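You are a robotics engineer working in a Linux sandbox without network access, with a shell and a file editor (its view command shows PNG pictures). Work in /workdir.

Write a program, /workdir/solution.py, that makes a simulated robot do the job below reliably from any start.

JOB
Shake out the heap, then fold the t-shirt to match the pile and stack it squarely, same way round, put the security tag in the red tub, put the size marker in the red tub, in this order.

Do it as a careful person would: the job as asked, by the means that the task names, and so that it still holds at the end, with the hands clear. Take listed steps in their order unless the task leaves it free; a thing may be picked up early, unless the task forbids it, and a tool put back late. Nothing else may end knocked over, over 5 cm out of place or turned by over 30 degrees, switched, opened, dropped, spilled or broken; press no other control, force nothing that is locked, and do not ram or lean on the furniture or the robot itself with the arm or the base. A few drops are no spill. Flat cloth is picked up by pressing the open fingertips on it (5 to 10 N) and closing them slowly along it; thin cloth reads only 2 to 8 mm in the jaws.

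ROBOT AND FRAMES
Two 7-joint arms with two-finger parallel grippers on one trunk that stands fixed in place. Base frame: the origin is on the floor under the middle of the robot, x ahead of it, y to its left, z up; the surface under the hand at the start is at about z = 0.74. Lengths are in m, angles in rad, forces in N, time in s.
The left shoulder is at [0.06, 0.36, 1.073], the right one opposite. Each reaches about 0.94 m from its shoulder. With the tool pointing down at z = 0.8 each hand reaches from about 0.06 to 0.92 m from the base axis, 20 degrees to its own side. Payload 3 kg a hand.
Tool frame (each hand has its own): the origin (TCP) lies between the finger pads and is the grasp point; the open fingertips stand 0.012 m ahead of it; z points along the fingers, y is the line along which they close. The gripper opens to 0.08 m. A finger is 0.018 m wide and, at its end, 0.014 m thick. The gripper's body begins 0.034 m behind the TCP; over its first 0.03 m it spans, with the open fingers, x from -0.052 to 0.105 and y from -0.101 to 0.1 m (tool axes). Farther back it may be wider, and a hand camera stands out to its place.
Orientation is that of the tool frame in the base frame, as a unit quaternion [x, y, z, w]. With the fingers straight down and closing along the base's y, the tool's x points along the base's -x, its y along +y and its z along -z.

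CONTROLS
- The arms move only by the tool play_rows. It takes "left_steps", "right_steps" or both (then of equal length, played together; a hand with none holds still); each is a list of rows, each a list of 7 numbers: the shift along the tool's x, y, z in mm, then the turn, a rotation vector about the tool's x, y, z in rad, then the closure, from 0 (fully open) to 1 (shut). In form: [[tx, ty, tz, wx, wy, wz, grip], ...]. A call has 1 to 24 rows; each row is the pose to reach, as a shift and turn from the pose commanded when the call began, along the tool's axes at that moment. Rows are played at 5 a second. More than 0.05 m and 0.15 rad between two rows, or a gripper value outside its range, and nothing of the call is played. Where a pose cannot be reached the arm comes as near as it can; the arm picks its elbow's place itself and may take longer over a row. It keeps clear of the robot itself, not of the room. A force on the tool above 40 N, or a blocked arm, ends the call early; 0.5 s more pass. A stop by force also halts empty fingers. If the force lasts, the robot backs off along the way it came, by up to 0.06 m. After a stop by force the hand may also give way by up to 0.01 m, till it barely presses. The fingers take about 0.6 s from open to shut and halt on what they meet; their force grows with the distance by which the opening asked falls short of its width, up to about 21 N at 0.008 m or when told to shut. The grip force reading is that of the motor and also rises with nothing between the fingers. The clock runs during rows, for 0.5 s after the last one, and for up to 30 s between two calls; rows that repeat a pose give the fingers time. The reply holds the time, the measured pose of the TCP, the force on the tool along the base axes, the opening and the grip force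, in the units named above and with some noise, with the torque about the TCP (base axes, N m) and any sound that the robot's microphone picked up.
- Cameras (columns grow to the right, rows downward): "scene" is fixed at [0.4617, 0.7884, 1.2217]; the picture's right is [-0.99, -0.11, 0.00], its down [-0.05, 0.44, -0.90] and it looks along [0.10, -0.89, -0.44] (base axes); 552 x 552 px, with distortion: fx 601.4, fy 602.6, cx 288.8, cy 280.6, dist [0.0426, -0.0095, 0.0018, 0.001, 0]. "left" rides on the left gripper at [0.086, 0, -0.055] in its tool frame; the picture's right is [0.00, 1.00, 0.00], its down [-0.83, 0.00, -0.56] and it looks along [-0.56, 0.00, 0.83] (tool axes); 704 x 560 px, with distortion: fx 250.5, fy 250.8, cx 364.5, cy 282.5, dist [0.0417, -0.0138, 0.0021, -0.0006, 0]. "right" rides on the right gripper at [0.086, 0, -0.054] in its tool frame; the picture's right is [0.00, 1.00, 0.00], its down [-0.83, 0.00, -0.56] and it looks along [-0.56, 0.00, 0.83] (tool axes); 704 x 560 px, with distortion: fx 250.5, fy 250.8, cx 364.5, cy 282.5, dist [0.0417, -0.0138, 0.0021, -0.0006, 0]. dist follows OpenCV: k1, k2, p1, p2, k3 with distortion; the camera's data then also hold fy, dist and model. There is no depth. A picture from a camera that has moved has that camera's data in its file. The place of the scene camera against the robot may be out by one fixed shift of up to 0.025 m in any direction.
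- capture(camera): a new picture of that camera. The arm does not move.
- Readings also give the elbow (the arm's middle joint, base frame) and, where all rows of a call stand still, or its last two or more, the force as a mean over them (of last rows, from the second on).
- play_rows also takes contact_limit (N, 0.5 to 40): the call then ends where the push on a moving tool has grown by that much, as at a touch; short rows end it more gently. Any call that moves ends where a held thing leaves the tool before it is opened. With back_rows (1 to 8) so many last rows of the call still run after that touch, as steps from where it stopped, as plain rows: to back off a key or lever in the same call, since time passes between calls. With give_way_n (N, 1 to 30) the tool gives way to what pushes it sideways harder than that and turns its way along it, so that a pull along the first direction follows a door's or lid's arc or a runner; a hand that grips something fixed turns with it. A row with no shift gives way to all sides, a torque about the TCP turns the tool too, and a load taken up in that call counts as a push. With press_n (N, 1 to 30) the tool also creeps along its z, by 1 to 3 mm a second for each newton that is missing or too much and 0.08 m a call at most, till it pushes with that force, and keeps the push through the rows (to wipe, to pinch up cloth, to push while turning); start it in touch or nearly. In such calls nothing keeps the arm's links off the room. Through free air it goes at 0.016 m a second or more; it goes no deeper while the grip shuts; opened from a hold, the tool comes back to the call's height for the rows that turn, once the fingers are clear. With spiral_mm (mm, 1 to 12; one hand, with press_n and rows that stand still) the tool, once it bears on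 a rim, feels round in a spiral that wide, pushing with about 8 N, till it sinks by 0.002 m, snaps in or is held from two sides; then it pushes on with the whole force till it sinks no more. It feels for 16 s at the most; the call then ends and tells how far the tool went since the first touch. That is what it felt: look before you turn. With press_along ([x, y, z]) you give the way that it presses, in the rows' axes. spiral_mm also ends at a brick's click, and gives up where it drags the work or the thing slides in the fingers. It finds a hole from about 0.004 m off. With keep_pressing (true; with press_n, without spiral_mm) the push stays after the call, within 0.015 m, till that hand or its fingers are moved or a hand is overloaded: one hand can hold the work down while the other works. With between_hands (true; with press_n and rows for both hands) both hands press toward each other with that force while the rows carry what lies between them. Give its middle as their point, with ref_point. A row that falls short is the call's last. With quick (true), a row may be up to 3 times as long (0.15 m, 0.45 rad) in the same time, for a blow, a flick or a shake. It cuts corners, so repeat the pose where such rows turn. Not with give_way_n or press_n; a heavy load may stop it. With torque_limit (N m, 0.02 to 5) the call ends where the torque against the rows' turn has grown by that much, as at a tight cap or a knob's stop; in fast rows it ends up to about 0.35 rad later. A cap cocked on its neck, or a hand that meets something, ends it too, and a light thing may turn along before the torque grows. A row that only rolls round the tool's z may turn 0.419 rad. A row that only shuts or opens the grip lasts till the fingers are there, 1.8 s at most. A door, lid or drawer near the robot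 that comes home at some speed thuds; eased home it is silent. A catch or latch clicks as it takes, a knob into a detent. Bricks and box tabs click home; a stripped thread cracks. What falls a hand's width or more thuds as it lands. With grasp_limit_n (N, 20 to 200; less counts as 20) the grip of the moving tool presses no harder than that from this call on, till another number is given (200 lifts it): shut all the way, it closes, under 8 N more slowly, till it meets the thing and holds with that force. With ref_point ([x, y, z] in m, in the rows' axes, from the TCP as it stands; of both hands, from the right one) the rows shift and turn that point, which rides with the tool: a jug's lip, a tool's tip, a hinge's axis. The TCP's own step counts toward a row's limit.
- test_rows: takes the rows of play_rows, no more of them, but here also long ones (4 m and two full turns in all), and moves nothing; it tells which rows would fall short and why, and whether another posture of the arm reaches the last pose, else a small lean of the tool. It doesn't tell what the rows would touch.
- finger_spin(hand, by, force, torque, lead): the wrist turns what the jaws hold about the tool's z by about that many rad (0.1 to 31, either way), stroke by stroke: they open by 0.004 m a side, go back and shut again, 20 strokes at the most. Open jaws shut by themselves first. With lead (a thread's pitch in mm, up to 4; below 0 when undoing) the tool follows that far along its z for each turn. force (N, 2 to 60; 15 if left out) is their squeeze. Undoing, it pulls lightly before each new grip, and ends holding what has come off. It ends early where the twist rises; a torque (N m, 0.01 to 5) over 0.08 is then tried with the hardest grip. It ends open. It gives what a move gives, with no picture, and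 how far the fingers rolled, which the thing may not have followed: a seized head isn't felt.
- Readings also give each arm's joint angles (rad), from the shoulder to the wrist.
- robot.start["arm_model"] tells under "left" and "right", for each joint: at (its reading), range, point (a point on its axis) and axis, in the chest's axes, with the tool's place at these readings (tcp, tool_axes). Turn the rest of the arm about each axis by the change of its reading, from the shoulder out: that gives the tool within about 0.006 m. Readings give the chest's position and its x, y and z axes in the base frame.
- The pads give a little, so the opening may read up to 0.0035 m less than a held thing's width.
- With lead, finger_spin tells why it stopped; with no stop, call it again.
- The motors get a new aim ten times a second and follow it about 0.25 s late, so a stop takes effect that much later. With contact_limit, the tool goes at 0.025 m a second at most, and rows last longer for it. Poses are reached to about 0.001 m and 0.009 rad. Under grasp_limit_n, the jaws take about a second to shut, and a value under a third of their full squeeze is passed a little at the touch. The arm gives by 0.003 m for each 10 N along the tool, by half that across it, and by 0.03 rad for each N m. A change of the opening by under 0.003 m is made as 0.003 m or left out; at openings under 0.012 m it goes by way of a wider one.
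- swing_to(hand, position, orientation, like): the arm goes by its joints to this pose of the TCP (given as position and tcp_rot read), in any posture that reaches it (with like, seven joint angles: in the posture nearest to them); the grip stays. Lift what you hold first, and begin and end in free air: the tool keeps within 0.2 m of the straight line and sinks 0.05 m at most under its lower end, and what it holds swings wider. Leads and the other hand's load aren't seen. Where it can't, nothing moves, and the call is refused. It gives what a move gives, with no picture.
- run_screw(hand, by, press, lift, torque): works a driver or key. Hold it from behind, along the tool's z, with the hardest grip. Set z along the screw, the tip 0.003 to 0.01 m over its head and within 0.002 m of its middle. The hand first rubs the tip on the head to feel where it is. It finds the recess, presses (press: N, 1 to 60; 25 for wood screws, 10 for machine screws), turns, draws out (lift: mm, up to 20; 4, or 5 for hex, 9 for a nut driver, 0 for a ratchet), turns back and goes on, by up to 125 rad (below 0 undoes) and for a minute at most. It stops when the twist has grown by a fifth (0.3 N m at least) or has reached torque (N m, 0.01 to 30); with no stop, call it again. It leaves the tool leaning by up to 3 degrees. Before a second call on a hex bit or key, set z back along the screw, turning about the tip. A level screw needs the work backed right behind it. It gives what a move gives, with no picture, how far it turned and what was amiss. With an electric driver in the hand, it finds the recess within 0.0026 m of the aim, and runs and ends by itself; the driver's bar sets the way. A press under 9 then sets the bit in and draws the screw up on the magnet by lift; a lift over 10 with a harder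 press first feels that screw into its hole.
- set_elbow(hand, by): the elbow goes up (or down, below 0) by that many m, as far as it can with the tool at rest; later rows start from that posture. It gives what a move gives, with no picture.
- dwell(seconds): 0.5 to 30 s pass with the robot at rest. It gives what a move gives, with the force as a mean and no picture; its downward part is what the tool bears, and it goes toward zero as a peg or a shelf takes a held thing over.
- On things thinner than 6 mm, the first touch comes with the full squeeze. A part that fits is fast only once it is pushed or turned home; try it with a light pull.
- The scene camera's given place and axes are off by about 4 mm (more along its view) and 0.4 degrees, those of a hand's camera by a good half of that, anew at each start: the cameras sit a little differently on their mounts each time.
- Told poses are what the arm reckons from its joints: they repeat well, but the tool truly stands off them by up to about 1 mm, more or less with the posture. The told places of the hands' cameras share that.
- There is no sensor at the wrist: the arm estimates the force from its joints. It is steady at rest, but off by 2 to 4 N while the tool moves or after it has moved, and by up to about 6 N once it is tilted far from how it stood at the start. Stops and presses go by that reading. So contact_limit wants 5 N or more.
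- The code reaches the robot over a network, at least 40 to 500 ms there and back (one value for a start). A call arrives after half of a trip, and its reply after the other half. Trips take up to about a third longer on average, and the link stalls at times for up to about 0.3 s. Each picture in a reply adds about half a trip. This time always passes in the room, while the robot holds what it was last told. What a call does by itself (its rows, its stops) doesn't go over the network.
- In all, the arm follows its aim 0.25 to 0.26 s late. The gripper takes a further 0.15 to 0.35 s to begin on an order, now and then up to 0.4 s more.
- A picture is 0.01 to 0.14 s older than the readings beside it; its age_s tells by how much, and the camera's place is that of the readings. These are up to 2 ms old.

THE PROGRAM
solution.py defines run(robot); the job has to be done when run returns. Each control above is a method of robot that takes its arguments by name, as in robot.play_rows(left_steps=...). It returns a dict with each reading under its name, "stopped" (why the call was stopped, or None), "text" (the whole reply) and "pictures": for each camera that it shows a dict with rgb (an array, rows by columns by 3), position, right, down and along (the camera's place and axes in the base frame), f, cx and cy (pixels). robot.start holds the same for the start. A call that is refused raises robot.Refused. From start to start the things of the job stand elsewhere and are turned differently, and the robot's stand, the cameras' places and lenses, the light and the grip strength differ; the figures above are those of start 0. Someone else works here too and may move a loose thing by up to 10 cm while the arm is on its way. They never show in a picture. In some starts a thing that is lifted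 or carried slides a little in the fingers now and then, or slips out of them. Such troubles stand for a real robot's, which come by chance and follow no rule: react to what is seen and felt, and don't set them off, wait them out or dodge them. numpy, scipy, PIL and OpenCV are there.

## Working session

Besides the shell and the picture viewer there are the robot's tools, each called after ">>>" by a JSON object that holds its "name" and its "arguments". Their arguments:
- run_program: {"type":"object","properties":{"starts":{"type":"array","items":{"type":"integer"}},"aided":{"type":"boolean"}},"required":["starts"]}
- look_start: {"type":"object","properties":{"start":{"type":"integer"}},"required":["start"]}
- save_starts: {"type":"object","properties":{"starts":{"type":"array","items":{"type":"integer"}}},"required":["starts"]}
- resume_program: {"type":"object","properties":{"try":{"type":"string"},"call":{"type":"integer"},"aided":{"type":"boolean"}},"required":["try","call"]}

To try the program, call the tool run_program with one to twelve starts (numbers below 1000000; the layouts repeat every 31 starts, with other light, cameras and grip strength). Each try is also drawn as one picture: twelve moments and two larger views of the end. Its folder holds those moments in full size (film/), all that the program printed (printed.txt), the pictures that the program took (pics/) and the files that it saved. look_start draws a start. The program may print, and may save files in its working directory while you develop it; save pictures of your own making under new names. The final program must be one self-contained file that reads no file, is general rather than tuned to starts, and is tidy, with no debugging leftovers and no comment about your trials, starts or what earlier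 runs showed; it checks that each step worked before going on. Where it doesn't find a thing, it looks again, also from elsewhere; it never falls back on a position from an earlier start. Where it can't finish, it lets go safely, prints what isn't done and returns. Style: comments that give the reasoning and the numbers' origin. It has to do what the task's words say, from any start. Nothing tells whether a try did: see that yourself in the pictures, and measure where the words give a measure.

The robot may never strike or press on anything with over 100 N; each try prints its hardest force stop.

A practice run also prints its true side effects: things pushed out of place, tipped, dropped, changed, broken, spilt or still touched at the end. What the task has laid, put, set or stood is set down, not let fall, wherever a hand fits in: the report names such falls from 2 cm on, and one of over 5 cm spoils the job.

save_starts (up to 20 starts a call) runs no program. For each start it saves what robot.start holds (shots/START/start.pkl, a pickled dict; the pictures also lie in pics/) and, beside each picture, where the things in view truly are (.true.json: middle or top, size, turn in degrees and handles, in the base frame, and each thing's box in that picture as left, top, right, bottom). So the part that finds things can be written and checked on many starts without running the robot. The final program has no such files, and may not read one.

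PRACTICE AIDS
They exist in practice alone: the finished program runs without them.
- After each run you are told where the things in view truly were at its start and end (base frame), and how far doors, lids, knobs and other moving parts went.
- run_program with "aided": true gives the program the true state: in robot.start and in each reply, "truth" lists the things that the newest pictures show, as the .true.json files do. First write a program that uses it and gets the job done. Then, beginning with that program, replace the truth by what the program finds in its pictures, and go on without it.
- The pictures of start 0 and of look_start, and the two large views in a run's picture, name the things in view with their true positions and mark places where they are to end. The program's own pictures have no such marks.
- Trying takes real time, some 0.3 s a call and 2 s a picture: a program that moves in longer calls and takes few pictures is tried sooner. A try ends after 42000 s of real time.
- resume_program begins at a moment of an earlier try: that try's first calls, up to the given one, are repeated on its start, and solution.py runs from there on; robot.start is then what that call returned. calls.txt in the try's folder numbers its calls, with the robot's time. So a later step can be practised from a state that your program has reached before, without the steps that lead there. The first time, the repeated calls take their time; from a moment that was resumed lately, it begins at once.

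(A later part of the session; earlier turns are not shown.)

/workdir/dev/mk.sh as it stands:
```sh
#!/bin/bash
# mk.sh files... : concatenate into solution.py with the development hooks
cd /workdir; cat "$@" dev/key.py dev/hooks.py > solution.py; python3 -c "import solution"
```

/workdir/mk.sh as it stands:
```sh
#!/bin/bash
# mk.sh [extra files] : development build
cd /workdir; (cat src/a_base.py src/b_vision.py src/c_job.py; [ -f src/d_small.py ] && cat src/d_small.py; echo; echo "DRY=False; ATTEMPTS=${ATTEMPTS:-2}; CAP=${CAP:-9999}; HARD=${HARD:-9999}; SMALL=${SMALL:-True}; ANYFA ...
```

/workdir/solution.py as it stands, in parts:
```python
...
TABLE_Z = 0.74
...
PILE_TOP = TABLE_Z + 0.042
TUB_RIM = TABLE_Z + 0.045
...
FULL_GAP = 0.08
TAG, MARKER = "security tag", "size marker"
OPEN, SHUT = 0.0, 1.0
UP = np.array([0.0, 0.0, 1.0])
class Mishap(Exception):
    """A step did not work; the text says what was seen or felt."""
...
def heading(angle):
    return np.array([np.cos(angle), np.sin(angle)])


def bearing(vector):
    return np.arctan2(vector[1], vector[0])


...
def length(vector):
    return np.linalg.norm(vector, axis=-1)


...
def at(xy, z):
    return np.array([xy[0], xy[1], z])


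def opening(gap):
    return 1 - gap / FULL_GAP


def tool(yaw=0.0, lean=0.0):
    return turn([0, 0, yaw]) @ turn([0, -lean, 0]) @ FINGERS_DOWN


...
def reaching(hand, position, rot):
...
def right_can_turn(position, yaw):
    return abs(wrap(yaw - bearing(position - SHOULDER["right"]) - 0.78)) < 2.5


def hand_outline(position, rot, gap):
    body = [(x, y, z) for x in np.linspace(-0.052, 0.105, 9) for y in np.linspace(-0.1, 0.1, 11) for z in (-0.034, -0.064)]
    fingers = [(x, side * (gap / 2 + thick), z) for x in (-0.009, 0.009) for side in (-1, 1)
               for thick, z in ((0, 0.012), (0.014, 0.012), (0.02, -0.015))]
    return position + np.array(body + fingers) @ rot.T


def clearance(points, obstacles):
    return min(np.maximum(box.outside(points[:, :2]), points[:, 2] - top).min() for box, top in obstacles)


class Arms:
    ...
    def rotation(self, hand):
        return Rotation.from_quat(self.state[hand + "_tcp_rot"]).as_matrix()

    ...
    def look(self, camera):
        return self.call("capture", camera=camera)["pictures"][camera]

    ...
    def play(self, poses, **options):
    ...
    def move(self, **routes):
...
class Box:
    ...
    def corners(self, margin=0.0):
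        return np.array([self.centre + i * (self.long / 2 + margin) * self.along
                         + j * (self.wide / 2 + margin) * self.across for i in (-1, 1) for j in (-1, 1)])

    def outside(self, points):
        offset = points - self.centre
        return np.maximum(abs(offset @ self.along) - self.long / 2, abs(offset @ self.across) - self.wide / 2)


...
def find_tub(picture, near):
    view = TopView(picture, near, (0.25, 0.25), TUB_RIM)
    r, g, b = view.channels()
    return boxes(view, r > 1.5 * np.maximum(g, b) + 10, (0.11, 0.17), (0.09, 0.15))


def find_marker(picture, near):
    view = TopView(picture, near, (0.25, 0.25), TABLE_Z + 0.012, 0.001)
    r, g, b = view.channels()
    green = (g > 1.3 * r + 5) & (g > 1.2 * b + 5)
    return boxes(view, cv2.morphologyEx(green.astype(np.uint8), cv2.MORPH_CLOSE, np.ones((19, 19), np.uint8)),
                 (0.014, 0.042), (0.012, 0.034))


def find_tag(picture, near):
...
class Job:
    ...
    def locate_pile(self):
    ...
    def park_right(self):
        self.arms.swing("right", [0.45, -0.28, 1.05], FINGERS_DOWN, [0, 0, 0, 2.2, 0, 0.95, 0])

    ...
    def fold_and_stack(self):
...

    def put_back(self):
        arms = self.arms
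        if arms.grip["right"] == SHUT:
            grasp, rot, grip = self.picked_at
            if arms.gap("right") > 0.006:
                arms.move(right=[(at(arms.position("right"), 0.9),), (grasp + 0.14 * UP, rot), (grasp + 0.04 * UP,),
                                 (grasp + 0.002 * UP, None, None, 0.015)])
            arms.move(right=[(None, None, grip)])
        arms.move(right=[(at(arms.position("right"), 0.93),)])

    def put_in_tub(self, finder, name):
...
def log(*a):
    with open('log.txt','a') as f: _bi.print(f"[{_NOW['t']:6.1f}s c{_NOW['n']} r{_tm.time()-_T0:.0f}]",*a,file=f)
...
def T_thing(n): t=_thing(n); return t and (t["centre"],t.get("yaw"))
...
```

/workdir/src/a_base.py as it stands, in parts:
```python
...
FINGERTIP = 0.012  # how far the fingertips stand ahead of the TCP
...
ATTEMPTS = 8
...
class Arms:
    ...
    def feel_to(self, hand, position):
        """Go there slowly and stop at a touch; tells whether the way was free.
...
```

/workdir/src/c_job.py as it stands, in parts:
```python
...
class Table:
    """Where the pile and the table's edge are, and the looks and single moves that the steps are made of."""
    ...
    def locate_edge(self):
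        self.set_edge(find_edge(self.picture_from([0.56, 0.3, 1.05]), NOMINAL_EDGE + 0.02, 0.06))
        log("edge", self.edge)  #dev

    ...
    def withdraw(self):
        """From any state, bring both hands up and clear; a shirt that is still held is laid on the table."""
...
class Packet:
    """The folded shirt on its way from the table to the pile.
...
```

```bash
        backs = {hand: arms.position(hand) - 0.04 * arms.rotation(hand)[:, 2] for hand in SIDE}
        arms.move(**{hand: [(back, None, None, 0.02), (at(back, max(back[2], 0.95)),)] for hand, back in backs.items()})
        if holder == "right":
            self.home_left(0.75)
            for position in (at(arms.position("right"), 1.2), [0.5, 0.43, 1.2], [0.5, 0.43, 1.0], [0.55, 0.36, 0.81]):
                self.move_right(position, 0.045)
            self.release_right()
        self.park_right()
        self.home_left()
        if holder == "left":
            arms.move(left=[(at(self.shake_and_trail(), 0.9),)])

    def pair_pose(self, line, run, z, width):
        """The right and the left hand's pose at this distance along a line."""
        right, left = at(line.point(run), z), at(line.point(run, width), z)
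        return (right, stretched_right(right), SHUT), (left, reaching("left", left, tool(self.left_turn)), SHUT)

    def pair_to(self, line, width, *stops, pace=0.045):
        """Carry the shirt in both hands through stops (distance along the line, height)."""
        poses = [self.pair_pose(line, run, z, width) for run, z in stops]
        self.arms.move(right=[(*right, pace) for right, _ in poses], left=[(*left, pace) for _, left in poses])

    def lift_pair(self, width):
        arms = self.arms
        right, left = self.pair_pose(self.hem_line, 0.22, HANGING_Z, width)
        lifted = {hand: at(arms.position(hand), max(arms.position(hand)[2], 0.88)) for hand in SIDE}
        arms.move(right=[(lifted["right"], None, None, 0.06), (*right, 0.06)],
                  left=[(lifted["left"], None, None, 0.06), (*left, 0.06)])
        self.check_hold("left", "right")

    def lay_pair(self, line, width, runs, heights):
        """Lay the hanging shirt out. The hands travel farther than they sink, so that it is drawn smooth."""
        stops = [(np.interp(k, (0, 1), runs), np.interp(k ** 1.25, (0, 1), heights)) for k in np.linspace(0, 1, 14)[1:]]
        self.pair_to(line, width, *stops, pace=0.048)


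# ---------------------------------------------------------------- step 1: shake out


def shake_out_heap(table):
    """Grip the heap in its middle, deeper after a miss, shake it, and take it again by a corner that then shows."""
    arms = table.arms
    for height in (0.072, 0.05, 0.03):  # the heap is about 0.1 high, and widest at half of that
        picture = table.picture_from([0.72, table.pile.centre[1] + 0.3, 1.1])
        centre = Cloth(picture, table.pile, table.edge, TABLE_Z + 0.045).points.mean(0)
        log("heap", centre.round(3), T_shirt())  #dev
        arms.move(left=[(at(centre, 0.9), reaching("left", at(centre, 0.9), tool()), opening(0.056), 0.1),
                        (at(centre, TABLE_Z + height), None, None, 0.03), (None, None, SHUT)])
        if table.holds("left"):
            released = table.shake_and_trail(0.36)  # held by its middle, the shirt hangs shorter
            table.pinch_outline(lambda cloth: cloth.best(
                0.5 * cloth.outline[:, 0] - cloth.cover - (length(cloth.outline - released) < 0.1)))
            return
        arms.move(left=[(None, None, AJAR)])
    raise Mishap("the heap could not be gripped")


def take_far_end(table):
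    """Shake, and take the end that hung lowest, till the shirt hangs 0.38 long, as it does only from a corner."""
    for _ in range(3):
        released = table.shake_and_trail()
        end = table.pinch_outline(lambda cloth: cloth.best(length(cloth.outline - released) - 0.15 * cloth.cover))
        if length(end - released) > 0.38:
            return


def hand_over(table):
    """The right hand takes the cloth just below the left fingertips. The hands lean apart, to clear each other."""
    arms = table.arms
    meet = np.array([0.55, 0.36, 0.975])
    out = unit(meet[:2] - SHOULDER["right"][:2])
    giving, taking = tool(bearing(out) - np.pi, 0.9), stretched_right(meet, 1.1)
    grasp = meet + 0.018 * giving[:, 2] - 0.016 * UP + 0.004 * taking[:, 2]
    back = -at(out, 0)
    arms.move(left=[(meet, giving, None, 0.05), (None,)],
              right=[(grasp + 0.2 * back + 0.03 * UP, taking, 0.2, 0.05), (grasp + 0.1 * back, None, None, 0.1)])
    arms.move(right=[(grasp + 0.04 * back,), (grasp, None, None, 0.02), (None, None, SHUT)])
    log("handover", f"g{arms.gap('right') * 1000:.1f}")  #dev
    table.check_hold("right")
    arms.move(left=[(None, None, AJAR)])
    arms.move(left=[(meet - 0.07 * giving[:, 2],), ([0.63, 0.56, 1.1], tool(-1.0), OPEN, 0.1)])


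def hold_diagonal(table):
    """Pass the held corner to the right hand, trailing the shirt, and pinch the opposite corner at its tail."""
    table.shake(np.array([0.62, 0.7]), LONGEST_HANG + 0.01)
    table.ready_right(1.0)
    hand_over(table)
    table.move_right([0.54, 0.28, 0.93])
    T_force("right")  #dev
    held = table.arms.position("right")[:2]
    table.pinch_outline(lambda cloth: cloth.best(
        length(cloth.outline - held) - 0.1 * cloth.cover - (cloth.outline[:, 1] < 0.45)), paired=True)


def pull_taut(table):
    """Lift the shirt by both hands and part them till it pulls with 5 N. Returns the width to hold it at."""
    arms = table.arms

    def apart():
        return length(arms.position("left") - arms.position("right"))

    start = np.clip(apart() - 0.04, 0.22, 0.35)  # nearer than 0.22 the hands would meet
    table.lift_pair(start)
    if DRY: return 0.41  #dev
    widths = np.arange(start + 0.006, 0.42, 0.006)
    arms.play({"left": [table.pair_pose(table.hem_line, 0.22, HANGING_Z, w)[1] for w in widths]}, contact_limit=5)
    log("taut", round(start, 2), round(apart(), 3), "stop" * bool(arms.state["stopped"]))  #dev
    table.check_hold("left", "right")
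    return max(0.22, apart() - (0.03 if arms.state["stopped"] else 0.005))


def lay_wide(table):
    """Lay the shirt down stretched between the hands; only the left lets go.

    Returns the cloth as it lies, and whether it is spread: the hem straight, and the body deep on both sides.
    """
    line, width = table.wide_line, pull_taut(table)
    table.pair_to(line, width, *[(0.34, HANGING_Z)] * 3, (0.33, 1.10))
    table.lay_pair(line, width, (0.33, 0.0), (1.10, 0.83))
    here = table.arms.position("left")
    rot = reaching("left", at(here, 0.77), tool(table.left_turn))
    table.arms.move(left=[(at(here, 0.768 + 0.1 * length(rot[:2, 2])), rot, None, 0.03)])  # higher if it leans
    table.release(left=0.02 * line.across)
    cloth = table.survey()
    across, depth = (cloth.points - line.far) @ line.across, (cloth.points - line.far) @ line.inward
    right, left = (depth[abs(across - place) < 0.03].max(initial=0) for place in (0.08, width - 0.08))
    log("wide area", round(cloth.area, 3), "depths", round(right, 2), round(left, 2), "hem", round(fit_hem(cloth).misfit, 3))  #dev
    return cloth, min(right, left) > 0.15 and fit_hem(cloth).misfit < 0.012


def open_out(table):
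    """From a corner in the left hand, get the shirt spread on the table with its hem toward the robot.

    A diagonal joins a sleeve and a hem corner. If the right hand has the sleeve, the other sleeve comes to lie
    at the near left. If it has the hem corner, that is the other hem corner, and a sleeve hangs lowest from it.
    """
    line = table.wide_line

    def near_left(cloth):
        return cloth.corner(line.inward + 0.9 * line.across)

    for _ in range(5):
        T_cap()  #dev
        hold_diagonal(table)
        cloth, spread = lay_wide(table)
        blunt = cloth.cover[length(cloth.outline - near_left(cloth)).argmin()] > 0.35  # a fold, not a corner
        if not spread and not blunt:
            table.pinch_outline(near_left, cloth, paired=True)
            _, spread = lay_wide(table)
        table.release_right()
        if spread:
            return
        table.park_right()
        if blunt:
            log("blunt")  #dev
            table.pinch_outline(lambda cloth: cloth.best(cloth.outline @ line.inward - 0.5 * cloth.cover))
        else:
            table.pinch_outline(near_left)
            take_far_end(table)
    raise Mishap("the shirt did not open out")


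# ---------------------------------------------------------------- step 2: fold


def take_hem(table):
    """Pinch both hem corners, 0.013 inside their edges, after sliding the right one into that hand's reach."""
    for _ in range(6):
        cloth = table.survey()
        fit = fit_hem(cloth)
        right, left = (cloth.corner(side * fit.side - fit.up, fit.point(0, 0.15 * side)) for side in (-1, 1))
        log("hem", round(fit.misfit, 3), right.round(3), left.round(3))  #dev
        if fit.misfit > 0.06:
            raise Mishap("the hem does not lie free")
        across = unit(left - right)
        up = -left_of(across)
        spot = right + 0.013 * up + 0.012 * across
        shift = table.station - spot
        if table.right_can_pinch(spot):
            if table.pinch_right(spot, 0.036):
                break
            table.release(right=(0, 0))
            table.ready_right()
        # Cloth can only be pulled, so each stroke starts on the side toward which the corner is to go.
        elif shift @ across > 0.015 and spot[0] > table.edge + 0.008:
            table.stroke(left + 0.025 * (up - across), (shift @ across + 0.005) * across)
        elif shift @ up > 0:
            table.stroke(right + 0.07 * up + 0.03 * across, shift + 0.01 * up)
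        else:
            table.stroke(right + 0.025 * (up + across), shift)
    else:
        raise Mishap("the right hem corner could not be pinched")
    later = wrap(bearing(table.hem_line.across) - bearing(across))
    for inset in (0.013, 0.02):
        if table.pinch_left(left + inset * up - 0.012 * across, up, 0.036, later):
            return
        table.release(left=(0, 0))
    raise Mishap("the left hem corner could not be pinched")


def lay_by_hem(table):
    """Hang the shirt in front of the table and draw it up over the edge, which strokes the sleeves out flat."""
    line = table.hem_line
    table.lift_pair(HEM_HOLD)
    table.pair_to(line, HEM_HOLD, *[(0.44, HANGING_Z)] * 4, (0.43, 1.05))
    T_force("both")  #dev
    table.lay_pair(line, HEM_HOLD, (0.43, 0.012), (1.05, OVER_PILE_Z))
    table.check_hold("left", "right")


def put_down_hem(table):
    line = table.hem_line
    right, _ = table.pair_pose(line, 0.012, 0.78 if table.pile_left() < line.far[1] - 0.03 else OVER_PILE_Z, HEM_HOLD)
    _, left = table.pair_pose(line, 0.0, 0.768, HEM_HOLD)
    table.arms.move(right=[(*right, 0.02)], left=[(*left, 0.02)])
    table.release(left=-0.025 * line.inward, right=0.025 * heading(-0.9))
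    table.move_right([0.55, 0.05, 0.98], 0.07)
    table.park_right()


def fold_in_half(table):
    """Carry the hem back over to the neck. If the front lies up, lay it down again instead and return False.

    Two thirds of the way over, the right camera looks down on the collar and sees both its side and its place.
    """
    line = table.fold_line
    arc = [(0.012 + 0.32 * (1 - np.cos(a)) / 2, np.interp(a, (0, np.pi), (OVER_PILE_Z, 0.778)) + 0.12 * np.sin(a))
           for a in np.linspace(0, np.pi, 17)]
    table.pair_to(line, HEM_HOLD, *arc[1:11])
    picture = table.arms.look("right")
    neck = find_neck(picture, line.point(0.385, HEM_HOLD / 2), line.inward)
    front, _ = front_neckline(picture, neck - 0.02 * line.inward, line.inward)
    log("seams", round(float(front), 3), T_face(), "seen", neck.round(3), "nominal", line.point(0.385, HEM_HOLD / 2).round(3))  #dev
    if ANYFACE: front = 0  #dev
    if front > 0.04:
        table.pair_to(line, HEM_HOLD, *arc[9::-1])
        put_down_hem(table)
        return False
    # The pinched 0.03 of hem falls forward. It is to end another 0.03 short of the neck, level with the shoulders.
    direction = bearing(line.inward) + 0.01
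    far = neck - (arc[-1][0] + 0.06) * heading(direction) + HEM_HOLD / 2 * left_of(heading(direction))
    table.pair_to(Line(far, direction, 0.0), HEM_HOLD, *arc[11:])
    table.check_hold("left", "right")
    table.release(left=0.035 * line.inward, right=0.035 * line.inward)
    table.move_right([0.5, 0.15, 0.98], 0.07)
    table.park_right()
    return True


def draw_onto_table(table):
    """Slide the halved shirt till no sleeve overhangs the edge or lies by the pile. Returns the cloth and its fit."""
    for _ in range(5):
        cloth = table.survey(0.5)
        fit = Fit(cloth, half_template, np.pi + np.arange(-0.7, 0.4, 0.02), 0.08)
        skew, size = wrap(bearing(fit.up) - np.pi), fit.local(cloth.points)[0].max()
        log("fit", round(fit.misfit, 3), fit.point(0.21).round(3), round(skew, 2), "size", round(size, 3), "area", round(cloth.area, 3))  #dev
        if fit.misfit > 0.08 or not 0.2 < size < 0.26:
            raise Mishap("the shirt is not folded in half")
        overhang = table.edge - min(fit.point(0.2, BODY_HALF)[0], fit.point(size, 0.05)[0])
        # The outer finger needs 0.036 between the pile and the two ends of the cuff.
        crowding = 0.036 - min(table.pile.outside(fit.point(*end)) for end in ((0.035, 0.2), (0.13, 0.245)))
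        if overhang < 0.003 and crowding < 0.008:
            return cloth, fit
        spin = np.clip(-skew, -0.35, 0.35)  # squaring it takes one sleeve off the edge, the other toward the pile
        shift = np.array([max(overhang + 0.02 - 0.1 * spin, 0.005), max(crowding + 0.01 + 0.08 * spin, 0.01)])
        table.stroke(fit.point(0.05, -0.02), shift, spin, FULL_GAP, fit.side, TABLE_Z + 0.004)
    raise Mishap("the shirt could not be drawn onto the table")


def fold_over(table, edge, travel, height, low):
    """Pinch a point of the outline and carry it over the cloth in an arc of this height, down to z = `low`."""
    way = unit(travel)
    for inset in (0.014, 0.019, 0.024):
        if table.pinch_left(edge + inset * way, way, 0.03, travel=travel):
            break
        table.release(left=(0, 0))
    else:
        raise Mishap("a sleeve could not be pinched")
    start = table.arms.position("left")
    angles = np.linspace(0, np.pi, max(7, int(length(travel) / 0.018)))[1:]
    table.arms.move(left=[(at(start[:2] + travel * (1 - np.cos(a)) / 2,
                              np.interp(a, (0, np.pi), (start[2], low)) + height * np.sin(a)),) for a in angles])
    table.check_hold("left")
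    table.release(left=min(0.045, 0.4 * length(travel) + 0.01) * way)


def fold_sides(table):
    """Fold each side in by its sleeve, which takes both layers of the body along."""
    cloth, fit = draw_onto_table(table)
    # Centre the folds on the collar, whose two tips stand out about 0.055 either side of the middle.
    up, side = fit.local(cloth.points)
    tips = [side[np.argmax(np.where(abs(s * side - 0.055) < 0.035, up + 0.15 * s * side, 0))] for s in (1, -1)]
    fit.origin = fit.point(0, np.clip(np.mean(tips), -0.015, 0.015))
    half = PACKET_HALF - 0.006  # a fold bulges out that far beyond its line
    for sign, low in ((1, 0.773), (-1, 0.784)):  # the second sleeve is let go on top of the first
        up, side = fit.local(cloth.points)
        cuff = cloth.points[np.argmax(np.where((up > 0.075) & (up < 0.12), sign * side, 0))]
        depth = sign * fit.local(cuff)[1] - half
        # A mirror image would travel twice the depth, but the pinch and the bend use up 0.047 of cloth. Less is
        # used where the sleeve lies tucked in, so that the body's own edge is pinched.
        used = np.interp(depth + half, (0.183, 0.197), (0.028, 0.047))
        fold_over(table, cuff, -(2 * depth - used) * sign * fit.side, 0.55 * depth - 0.006, low)
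        cloth = table.survey(0.5)
        up, side = fit.local(cloth.outline)
        log("profile", sign, round(depth, 3), round(half, 3), [int(1000 * (sign * side)[abs(up - h) < 0.015].max(initial=-0.1)) for h in (0.02, 0.07, 0.12, 0.17)])  #dev
        edge = (sign * side)[(up > 0.05) & (up < 0.17)].max(initial=0)
        if edge > PACKET_HALF + 0.035:
            raise Mishap("a sleeve did not fold in")
        # The second fold is thicker and bulges more; it also makes up for most of the first one's error.
        half -= 0.002 + np.clip(0.7 * (edge - PACKET_HALF), -0.02, 0.02)


def fold(table):
    """From a corner in the left hand to a packet that lies on its front."""
    for _ in range(3):
        open_out(table)
        take_hem(table)
        lay_by_hem(table)
        if fold_in_half(table):
            fold_sides(table)
            return
        # With the other sleeve in the right hand, the shirt comes to lie the other way up.
        table.pinch_outline(lambda cloth: cloth.corner(0.3 * table.hem_line.inward + table.hem_line.across))
    raise Mishap("the shirt does not come to lie on its front")


# ---------------------------------------------------------------- step 3: stack


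class Packet:
    """The folded shirt on its way from the table to the pile.

    A pinch from above would take only its top layers, so it is taken by its faces where it overhangs the table.
    """

    OVERHANG = 0.055  # enough for the fingers' length of 0.046, and too little to pull the packet down
    SPLAY = 0.35

    def __init__(self, table):
        self.table, self.arms = table, table.arms
        self.y = self.skew = self.size = self.apart = None

    def slide_to_edge(self):
        """Slide and turn the packet till it lies square with its shoulders over the edge, where both hands reach."""
        table = self.table
        goal_y = max(0.455, table.pile_left() + 0.125)
        for _ in range(6):
            picture = table.picture_from([table.edge + 0.14, goal_y, 1.03])
            table.set_edge(find_edge(picture, table.edge, 0.015))
            cloth = Cloth(picture, table.pile, table.edge, TABLE_Z + 0.012)
            fit = Fit(cloth, packet_template, np.pi + np.arange(-0.7, 0.5, 0.02), PACKET_LENGTH / 2)
            up, side = fit.local(cloth.points)
            shoulders = abs(abs(side) - 0.066) < 0.015
            # It spreads by about 0.012 on the pile, and must then be within 0.025 of the pile's width.
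            if fit.misfit > 0.15 or np.ptp(side) < 0.153:
                raise Mishap("the shirt is not folded to the pile's shape")
            crease, top = np.percentile(up[shoulders], (1, 99))
            self.size = self.size or top - crease  # measured at the first look, before its end droops
            end, self.skew = fit.point(crease + self.size), wrap(bearing(fit.up) - np.pi)
            goal = np.array([table.edge - self.OVERHANG, goal_y])
            log("packet", round(fit.misfit, 3), "skew", round(self.skew, 2), "size", round(top - crease, 3), round(np.ptp(side), 3), "off", (end - goal).round(3), "edge", round(table.edge, 3))  #dev
            if abs(self.skew) < 0.07 and abs(end[0] - goal[0]) < 0.008 and abs(end[1] - goal[1]) < 0.015:
                self.y, self.size = end[1], self.size + end[0] - goal[0]
                # Each grip goes 0.023 inside a side fold, where it pins the flap too; 0.132 is the hands' least.
                self.apart = float(np.clip(np.ptp(side) - 0.046, 0.132, 0.15))
                return
            middle = end - 0.115 * fit.up
            table.stroke(middle, goal + [0.115, 0] - middle, -self.skew, FULL_GAP, fit.side, TABLE_Z + 0.008)
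        raise Mishap("the folded shirt could not be slid to the table's edge")

    # A stop for the two hands is (point midway between them, yaw, pitch, pace).

    def at_edge(self, inward, z, pace=0.012, pitch=1.0, aside=0.0):
        return np.array([self.table.edge + inward, self.y + aside, z]), 0.0, pitch, pace

    def over_pile(self, along, above, pace=0.02, pitch=0.0):
        """The hands keep 0.004 to the right, since the outer flap spreads the packet to the left."""
        pile = self.table.pile
        xy = pile.centre + along * pile.along - 0.004 * pile.across
        return at(xy, PILE_TOP + above), bearing(pile.along) - self.skew, pitch, pace

    @staticmethod
    def pose(hand, stop, apart, splay=SPLAY):
        middle, yaw, pitch, _ = stop
        return middle + at(SIDE[hand] * apart / 2 * left_of(heading(yaw)), 0), splayed(hand, yaw, pitch, splay)

    def move(self, grip, *stops, wider=0.0, splay=SPLAY):
        self.arms.move(**{hand: [(*self.pose(hand, stop, self.apart + wider, splay), grip, stop[3]) for stop in stops]
                          for hand in SIDE})

    def swing_to_edge(self, hand, posture):
        """Whether the arm finds a way into this posture depends on where it ends, so offer it several places."""
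        for inward, z, apart in ((-0.05, 0.86, 0.22), (-0.03, 0.88, 0.2), (-0.01, 0.86, 0.28), (0.02, 0.9, 0.24),
                                 (-0.04, 0.83, 0.18)):
            try:
                return self.arms.swing(hand, *self.pose(hand, self.at_edge(inward, z), apart), posture)
            except Mishap:
                log("refused", hand)  #dev
                continue
        raise Mishap(f"the {hand} arm found no way to the table's edge")

    def take(self):
        """Scoop the drooping shoulders up on the lower fingers, follow them in over the edge, and shut."""
        arms, edge = self.arms, self.at_edge
        arms.move(left=[([0.55, 0.6, 1.05], tool(-0.8), OPEN, 0.1)])
        # With the elbows out, both arms get from here to the pile within their joints' ranges.
        self.swing_to_edge("right", [1.75, 1.1, -0.7, 1.4, -0.8, 0.2, 0.65])
        self.swing_to_edge("left", [-2.15, 1.25, 0.85, 2.65, -0.3, -0.1, -3.0])
        self.move(OPEN, edge(-0.055, 0.84, 0.03), edge(-0.055, 0.8, 0.03), edge(-0.049, 0.764, 0.02))
        arms.look("left")  #dev
        # On this path the lower fingertip rounds the table's edge some 0.005 clear of it.
        self.move(OPEN, edge(-0.03, 0.749), edge(-0.015, 0.751), edge(0.001, 0.765), edge(0.002, 0.785),
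                  edge(0.016, 0.799))
        arms.look("left")  #dev
        arms.move(**{hand: [(None, None, SHUT)] for hand in SIDE})
        log("packet gaps", arms.gap("left"), arms.gap("right"))  #dev
        for hand in SIDE:
            if arms.gap(hand) < 0.0055:  # all layers read 0.006 to 0.01; while one hand holds, the other goes deeper
                deeper = arms.position(hand) + 0.012 * arms.rotation(hand)[:, 2]
                arms.move(**{hand: [(None, None, opening(0.04))]})
                arms.move(**{hand: [(deeper, None, None, 0.006), (None, None, SHUT)]})
                log("again", hand, arms.gap(hand))  #dev
        self.table.check_hold("left", "right")

    def drape(self):
        """Hang the packet over the pile's near edge and lay it down taut, turning about its crease."""
        edge, over = self.at_edge, self.over_pile
        self.move(SHUT, edge(0.03, 0.86, 0.02, 0.65, -0.01), edge(0.04, 0.95, 0.02, 0.3, -0.04),
                  edge(0.04, 1.03, 0.03, 0.1, -0.08), *[over(-0.09, 0.265, 0.03)] * 2)
        # The overhang is in the fingers, and the bend under their tips uses up another 0.013.
        crease, radius = np.array([0.006 - self.size / 2, 0.012]), self.size - self.OVERHANG - 0.013
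        arc = [crease + radius * heading(angle) for angle in np.linspace(1.9, 0.18, 10)]
        self.move(SHUT, *[over(arc[0][0], 0.225, 0.015)] * 3)
        T_snap(self.arms, "hang")  #dev
        self.table.check_hold("left", "right")
        self.move(SHUT, *[over(*point, 0.016) for point in arc])
        T_snap(self.arms, "laid")  #dev
        # The shoulders stand upright in the jaws, and the near fingers wipe them over. Opened, the hands need a
        # little more room between them.
        along, above = arc[-1]
        self.move(opening(0.036), over(along, above))
        self.move(opening(0.036), over(along + 0.072, 0.035, 0.012, 0.15), over(along + 0.072, 0.1, 0.04, 0.15),
                  wider=0.006, splay=self.SPLAY + 0.04)
        self.arms.move(right=[(self.arms.position("right") + [-0.08, -0.12, 0.08],)])
        self.table.park_right()
        T_snap(self.arms, "wiped")  #dev

    def smooth_collar(self):
        """The collar lay between the hands and may still stand up. Pass over it at the packet's height of 0.02."""
        stops = [self.over_pile(along, above, pace, 0.15) for along, above, pace in (
            (0.03, 0.09, 0.04), (0.045, 0.044, 0.02), (0.12, 0.032, 0.012), (0.12, 0.13, 0.04))]
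        self.arms.move(left=[(*self.pose("left", stop, 0.01), opening(0.014), stop[3]) for stop in stops])
        self.table.home_left()


def stack_flaw(table):
    """What is wrong with the stack, seen from above, or None."""
    pile = table.pile
    view = TopView(table.picture_from(at(pile.centre + [0.07, 0], 1.07)), pile.centre, (0.2, 0.2), PILE_TOP + 0.005)
    blobs = view.blobs(view.blue(), 0.02)
    if not blobs:
        return "the pile is not where it was"
    points = view.xy[blobs[0]]
    box, beyond = Box(points), pile.outside(points).max()
    fill = len(points) * view.cell ** 2 / (box.long * box.wide)
    neck = pile.centre + 0.07 * pile.along
    front, seam = front_neckline(table.picture_from(at(neck + [0.04, 0], 0.97)), neck, pile.along, PILE_TOP + 0.025)
    astray = seam - (pile.centre + 0.042 * pile.along)  # where the neckline of the pile's own shirts dips to
    log("stack", round(beyond, 3), round(box.long, 3), round(box.wide, 3), round(fill, 2), "seam", round(float(front), 3), np.round([astray @ pile.along, astray @ pile.across], 3))  #dev
    table.arms.move(left=[([0.6, 0.6, 1.15], None, None, 0.1)])
    T_snap(table.arms, "end")  #dev
    # The job allows 0.025. Being nearer the camera than the pile, the shirt looks 0.008 larger on each side.
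    if beyond > 0.033 or box.wide > 0.213 or fill < 0.85:
        return "the shirt does not lie squarely on the pile"
    if front < 0.045 or max(abs(astray @ pile.along), abs(astray @ pile.across)) > 0.027:
        return "the collar does not show in the middle on top"
    return None


def lies_beside_pile(table):
    try:
        return table.survey(0.45).area > 0.02  # even a tight heap covers that much
    except Mishap:
        return False


def take_off_pile(table):
    """Pinch the shirt's chest, which is loose enough to come up alone, and lay the shirt beside the pile."""
    for along in (0.03, 0.0, 0.06):
        if table.pinch("left", table.pile.centre + along * table.pile.along, tool(-0.6), 0.05, PILE_TOP + 0.008):
            table.arms.move(left=[(at(table.arms.position("left"), 1.1), None, None, 0.03)])
            table.shake_and_trail(0.4)
            return
        table.release(left=(0, 0))
    raise Mishap("the shirt could not be taken off the pile")


def fold_and_stack(table):
    """Steps 1 to 3. After a mishap or a poor stack, shake the shirt out again; no new try begins after half an hour."""
    table.park_right()
    table.locate_pile()
    table.locate_edge()
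    carried = False  # whether the shirt has been carried over the pile, so that it may lie there
    for attempt in range(1, ATTEMPTS + 1):
        last = attempt == ATTEMPTS or table.arms.state["time"] > 1400  # a try takes about 400 s
        try:
            if attempt == 1:
                shake_out_heap(table)
            else:
                table.withdraw()
                if carried and not lies_beside_pile(table):
                    take_off_pile(table)
                    table.locate_pile()
                table.pinch_outline(lambda cloth: cloth.best(0.3 * cloth.outline[:, 0] - cloth.cover))
                take_far_end(table)
            carried = False
            fold(table)
            table.locate_pile()
            packet = Packet(table)
            packet.slide_to_edge()
            packet.take()
            T_force("packet")  #dev
            carried = True
            packet.drape()
            packet.smooth_collar()
            trouble = stack_flaw(table)
            T_force("checked")  #dev
            log("flaw", trouble)  #dev
        except Mishap as mishap:
            log("MISHAP", mishap)  #dev
            if last:
                raise
            trouble = mishap
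        if trouble is None:
            return
        if last:
            print(f"Not done as asked: {trouble}.")
            return
        print(f"Beginning again because {trouble}.")
EOF
python3 - <<'E'
import re
p='/workdir/src/a_base.py'; s=open(p).read()
s=s.replace('OPEN, SHUT = 0.0, 1.0\n','OPEN, AJAR, SHUT = 0.0, 0.4, 1.0\n')
s=s.replace('''NOMINAL_EDGE = 0.42
''','''NOMINAL_EDGE = 0.42

# The shirt, lying flat, is 0.31 wide at the hem, 0.48 from sleeve tip to sleeve tip and 0.415 from hem to neck.
BODY_HALF = 0.165  # half its width, a little generous for the loft of a fold
PACKET_HALF = 0.09  # folded, it is to match the pile's 0.19 by 0.23; it spreads a little when it is laid down,
PACKET_LENGTH = 0.22  # and the collar adds to its length
LONGEST_HANG = 0.49  # from a sleeve tip to the opposite hem corner
HEM_HOLD = 0.296  # between two hands that hold the hem just taut
HANGING_Z = TABLE_Z + 0.45  # two hands at this height hold it clear of the table
OVER_PILE_Z = PILE_TOP + 0.02  # the lowest that the right hand may go while it is by the pile

ATTEMPTS = 8
''')
open(p,'w').write(s)
p='/workdir/src/b_vision.py'; s=open(p).read()
a=s.index('# The shirt, lying flat'); b=s.index('\ndef project')
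s=s[:a].rstrip('\n')+'\n\n'+s[b:]
s=s.replace('0.14 by 0.12','0.13 by 0.11')
open(p,'w').write(s)
E
head -12 src/b_vision.py
python3 - <<'E'
import pickle,glob
s=pickle.load(open(sorted(glob.glob('/workdir/shots/*/start.pkl'))[0],'rb'))
for h in('left','right'):
    m=s['arm_model'][h]; print(h,[j['range'] for j in (m['joints'] if isinstance(m,dict) and 'joints' in m else [])] or m)
E
```

```text
# ---------------------------------------------------------------- seeing


def project(picture, points):
    """The pixels at which points appear, with OpenCV's lens model. Points that can't be seen go far outside."""
    offset = np.asarray(points, float) - picture["position"]
    depth = offset @ picture["along"]
    x = offset @ picture["right"] / np.maximum(depth, 1e-3)
    y = offset @ picture["down"] / np.maximum(depth, 1e-3)
    k1, k2, p1, p2, k3 = picture["dist"]
left {'at': [0.56549, -0.31329, 0.12758, 2.32373, 0.04555, 1.13062, 0.66951], 'range': [[-2.86234, 2.86234], [-1.72788, 1.72788], [-2.86234, 2.86234], [0.10472, 3.03687], [-2.86234, 2.86234], [-0.57596, 3.12414], [-3.64774, 2.07694]], 'point': [[0.06, 0.36, 0.0], [0.06, 0.36, 0.0], [-0.0222, 0.4122, 0.3006], [0.0379, 0.3616, 0.3258], [0.3357, 0.1218, 0.2362], [0.3357, 0.1218, 0.2362], [0.4046, 0.0673, 0.1291]], 'axis': [[0.0, 0.0, -1.0], [0.5358, 0.8443, 0.0], [0.2602, -0.1651, -0.9513], [0.6337, 0.7726, 0.0392], [-0.7095, 0.5603, 0.4275], [0.619, 0.7854, -0.0019], [0.0023, 0.0006, 1.0]], 'slides': [False, False, False, False, False, False, False], 'tcp': [0.4044, 0.0672, 0.0291], 'tool_axes': [[-1.0, -0.0019, 0.0023], [-0.0019, 1.0, -0.0006], [-0.0023, -0.0006, -1.0]]}
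right {'at': [-0.01728, -0.0452, 0.00157, 2.26404, 0.0, 0.92206, -0.01676], 'range': [[-2.86234, 2.86234], [-1.72788, 1.72788], [-2.86234, 2.86234], [0.10472, 3.03687], [-2.86234, 2.86234], [-0.57596, 3.12414], [-3.64774, 2.07694]], 'point': [[0.06, -0.36, 0.0], [0.06, -0.36, 0.0], [0.0457, -0.3598, 0.3157], [0.1281, -0.361, 0.3194], [0.484, -0.3667, 0.1534], [0.484, -0.3667, 0.1534], [0.5721, -0.3681, 0.0465]], 'axis': [[0.0, 0.0, 1.0], [0.0173, 0.9999, 0.0], [-0.0452, 0.0008, 0.999], [0.0157, 0.9999, -0.0001], [0.7972, -0.0126, -0.6036], [0.0158, 0.9999, 0.0], [0.0008, 0.0, -1.0]], 'slides': [False, False, False, False, False, False, False], 'tcp': [0.5722, -0.3681, -0.0535], 'tool_axes': [[-1.0, -0.001, -0.0008], [-0.001, 1.0, 0.0], [0.0008, 0.0, -1.0]]}
```

```bash
cd /workdir && cat > src/d_small.py <<'EOF'


# ---------------------------------------------------------------- step 4: the small things


class SmallThing:
    """The tag or the marker on its way into the tub. All three lie right of the pile, so the right hand does it."""

    EMPTY = 0.006  # the thinnest part of either thing reads 0.011 in the jaws

    def __init__(self, table, name, finder):
        self.table, self.arms = table, table.arms
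        self.name, self.finder = name, finder
        self.grasp = None  # position, rotation and closure with which the hand last came down round the thing

    def picture_over(self, xy, height):
        yaw = 0.8  # the middle of the last joint's range
        position, here = at(xy + 0.06 * heading(yaw), TABLE_Z + height), self.arms.position("right")
        rise = [(at(here, 0.9),)] if here[2] < 0.89 else []
        self.arms.move(right=rise + [(position, reaching("right", position, tool(yaw)), None, 0.08), (None,)])
        return self.arms.look("right")

    def search(self, finder, name, near):
        """Look near a place, then all round it. Returns the nearest find and the picture that shows it."""
        for shift in ((0, 0), (-0.06, 0.05), (0.05, -0.1), (-0.06, -0.15), (0.06, 0.12)):
            picture = self.picture_over(near + shift, 0.26)
            found = finder(picture, near + shift)
            if found:
                return min(found, key=lambda box: length(box.centre - near)), picture
        raise Mishap(f"the {name} was not found")

    def obstacles(self, picture, near):
        things = find_tag(picture, near) + find_marker(picture, near)
        return ([(Box(self.table.pile.corners(0.005)), PILE_TOP + 0.04)]
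                + [(tub, TUB_RIM) for tub in find_tub(picture, near)] + [(box, TABLE_Z + 0.025) for box in things])

    def pick(self, thing):
        """Look from close above till the thing is seen where it was last, then grip it. Returns the hand's lean."""
        arms = self.arms
        for _ in range(3):
            picture = self.picture_over(thing.centre, 0.19)
            found = self.finder(picture, thing.centre)
            if not found:
                raise Mishap(f"the {self.name} is no longer there")
            thing, before = min(found, key=lambda box: length(box.centre - thing.centre)), thing
            if length(thing.centre - before.centre) < 0.025:
                break
        others = [(box, top) for box, top in self.obstacles(picture, thing.centre)
                  if length(box.centre - thing.centre) > 0.015]
        # The tag's round knob would wedge out of the jaws. It draws the centroid its way, so grip the other way.
        on_bar = np.clip(2.5 * (thing.centre - thing.centroid) @ thing.along, -0.008, 0.008) * (self.name == TAG)
        choices = []
        for quarter in range(4):
            yaw = bearing(thing.along) + quarter * np.pi / 2
            width, shift = (thing.long, 0) if quarter % 2 else (thing.wide, on_bar)
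            gap = min(width + 0.022, FULL_GAP)
            for lean in (0, 0.2, 0.35, -0.3):  # leaning lifts the gripper's body over the stack
                spot = at(thing.centre + shift * thing.along, TABLE_Z + FINGERTIP + 0.004 + 0.005 * abs(lean))
                if right_can_turn(spot, yaw):
                    # Room round the hand counts first, then a narrow grip, then an upright one.
                    room = clearance(hand_outline(spot, tool(yaw, lean), gap), others)
                    choices.append((min(room, 0.005) - 0.15 * width - 0.01 * abs(lean), spot, yaw, lean, gap))
        _, spot, yaw, lean, gap = max(choices, key=lambda choice: choice[0])
        log("pick", self.name, thing.centre.round(3), T_thing(self.name), "shift", round(on_bar, 4), "yaw", round(yaw, 2), lean, round(gap, 3))  #dev
        self.grasp = spot, tool(yaw, lean), opening(gap)
        arms.move(right=[(spot + 0.12 * UP, tool(yaw, lean), opening(gap), 0.08), (spot + 0.05 * UP,)])
        if not arms.feel_to("right", spot) and arms.position("right")[2] > spot[2] + 0.004:
            raise Mishap(f"the hand met something above the {self.name}")
        arms.play({"right": [(arms.position("right"), arms.rotation("right"), SHUT)]}, grasp_limit_n=20)
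        log("gap", arms.gap("right"))  #dev
        self.check_hold()
        return lean

    def check_hold(self):
        if self.arms.gap("right") < self.EMPTY:
            raise Mishap(f"the {self.name} is not in the hand")

    def set_in_tub(self, tub, lean):
        """Set the thing on the tub's floor, clear of its walls and of what lies there already."""
        arms = self.arms
        for _ in range(3):
            before = tub
            tub, picture = self.search(find_tub, "red tub", tub.centre)
            if length(tub.centre - before.centre) < 0.03:
                break
        self.check_hold()
        others = [(box, top) for box, top in self.obstacles(picture, tub.centre) if top != TUB_RIM]
        gap = arms.gap("right") + 0.012
        reach = 0.035 if self.name == TAG and arms.gap("right") < 0.035 else 0.014  # how far it juts from the jaws
        # The floor is 0.003 thick. A thing that was taken with a leaning hand hangs askew, and so lower.
        height = TABLE_Z + FINGERTIP + 0.011 + 0.02 * abs(lean)
        choices = []
        for along in (-0.028, -0.014, 0, 0.014, 0.028):
            for across in (-0.018, 0, 0.018):
                spot = at(tub.centre + along * tub.along + across * tub.across, height)
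                for yaw in bearing(tub.along) + np.pi / 2 * np.arange(4):
                    if right_can_turn(spot, yaw):
                        load = spot + np.array([[x, 0, 0.016] for x in (-reach, 0, reach)]) @ tool(yaw).T
                        points = np.vstack([hand_outline(spot, tool(yaw), gap), load])
                        walls = -tub.outside(points[points[:, 2] < TUB_RIM, :2]).max() - 0.003
                        room = min(clearance(points, others), 0.01) + 2 * min(walls, 0.01)
                        # With room enough, prefer the tub's near end, which leaves the other for the next thing.
                        choices.append((room + 0.02 * abs(along) - 0.01 * (spot[0] - tub.centre[0]), spot, yaw))
        _, spot, yaw = max(choices, key=lambda choice: choice[0])
        log("place", np.round(spot, 3), "tub", tub.centre.round(3), round(tub.long, 3), round(tub.wide, 3), T_thing("red tub"), round(yaw, 2))  #dev
        arms.move(right=[(spot + 0.12 * UP, tool(yaw), None, 0.06), (spot + 0.055 * UP,)])
        if not arms.feel_to("right", spot) and arms.position("right")[2] > spot[2] + 0.015:
            raise Mishap("the hand met something on its way into the tub")
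        arms.move(right=[(None, None, opening(gap))])
        arms.move(right=[(spot + 0.06 * UP, None, None, 0.025), (spot + 0.14 * UP,)])

    def back_off(self):
        """After a mishap, set a thing that is still held down where it was taken, and raise the open hand."""
        arms = self.arms
        if arms.grip["right"] == SHUT:
            spot, rot, grip = self.grasp
            if length(arms.position("right") - spot) > 0.02:
                arms.move(right=[(at(arms.position("right"), 0.9),), (spot + 0.14 * UP, rot), (spot + 0.05 * UP,)])
                if arms.gap("right") > self.EMPTY:
                    arms.feel_to("right", spot + 0.002 * UP)
            arms.move(right=[(None, None, grip)])
        arms.move(right=[(at(arms.position("right"), 0.93),)])

    def put_in_tub(self):
        """Look, and carry the thing over, till it is seen lying within the tub's rim."""
        near = self.table.pile.centre + [-0.02, -0.22]
        trouble = Mishap(f"the {self.name} does not stay in the tub")
        for tries_left in range(5, -1, -1):
            try:
                thing, _ = self.search(self.finder, self.name, near)
                tub, _ = self.search(find_tub, "red tub", near)
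                if tub.outside(thing.centre) < -0.005:
                    return
                if tries_left:
                    self.set_in_tub(tub, self.pick(thing))
                    near = tub.centre
            except Mishap as mishap:
                log("MISHAP", mishap)  #dev
                trouble = mishap
                self.back_off()
        raise trouble


def run(robot):
    table = Table(Arms(robot))
    steps = {"shake out, fold and stack the t-shirt": lambda: fold_and_stack(table),
             f"put the {TAG} in the red tub": SmallThing(table, TAG, find_tag).put_in_tub,
             f"put the {MARKER} in the red tub": SmallThing(table, MARKER, find_marker).put_in_tub}
    try:
        for name in list(steps):
            steps[name]()
            del steps[name]
            if not SMALL: return  #dev
    except Mishap as mishap:
        print(f"Stopped because {mishap}. Not done: {'; '.join(steps)}.")
    try:
        table.withdraw()
    except Mishap as mishap:
        print(f"The hands could not be withdrawn: {mishap}.")
EOF
cat > src/dry.py <<'EOF'
DRY=True; ATTEMPTS=1
def run(robot):
    global DRY
    t=Table(Arms(robot)); a=t.arms
    def step(name,f,*x):
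        try: r=f(*x); log('ok',name,r); return True
        except Mishap as m: log('FAIL',name,m)
    t.park_right(); t.locate_pile(); t.locate_edge()
    p=Packet(t); p.y=np.random.uniform(0.44,0.475); p.skew=np.random.choice([-0.07,0.07]); p.size=0.228; p.apart=float(np.random.choice([0.132,0.132,0.15])); log('y',round(p.y,3),p.skew,p.apart)
    step('take',p.take) and step('drape',p.drape) and step('collar',p.smooth_collar) and step('flaw',stack_flaw,t)
    DRY=False
    step('tag',SmallThing(t,TAG,find_tag).put_in_tub); step('marker',SmallThing(t,MARKER,find_marker).put_in_tub); step('withdraw',t.withdraw)
EOF
./mk.sh src/dry.py && python3 -m pyflakes solution.py 2>&1 | head; grep -v '#dev' src/[abcd]_*.py | awk -F: '{l=length($0)-length($1)-1; if (l>120) print}'
```

```text
python3.13: No module named pyflakes
```

```bash
cd /workdir && python3 - <<'E'
p='/workdir/src/d_small.py'; s=open(p).read()
s=s.replace('''    def back_off(self):
        """After a mishap, set a thing that is still held down where it was taken, and raise the open hand."""
        arms = self.arms
        if arms.grip["right"] == SHUT:
            spot, rot, grip = self.grasp
            if length(arms.position("right") - spot) > 0.02:
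                arms.move(right=[(at(arms.position("right"), 0.9),), (spot + 0.14 * UP, rot), (spot + 0.05 * UP,)])
                if arms.gap("right") > self.EMPTY:
                    arms.feel_to("right", spot + 0.002 * UP)
            arms.move(right=[(None, None, grip)])
        arms.move(right=[(at(arms.position("right"), 0.93),)])
''','''    def put_back(self):
        """Open a hand that a mishap has left shut. What it still holds is first set down where it was taken."""
        arms = self.arms
        spot, rot, grip = self.grasp
        if length(arms.position("right") - spot) > 0.02:
            arms.move(right=[(at(arms.position("right"), 0.9),), (spot + 0.14 * UP, rot), (spot + 0.05 * UP,)])
            if arms.gap("right") > self.EMPTY:
                arms.feel_to("right", spot + 0.002 * UP)
        arms.move(right=[(None, None, grip)])
''')
s=s.replace('''            try:
                thing, _ = self.search(self.finder''','''            try:
                if self.arms.grip["right"] == SHUT:
                    self.put_back()
                thing, _ = self.search(self.finder''')
s=s.replace('''                trouble = mishap
                self.back_off()
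''','''                trouble = mishap
''')
open(p,'w').write(s)
E
./mk.sh src/dry.py
```

```text
(no output)
```

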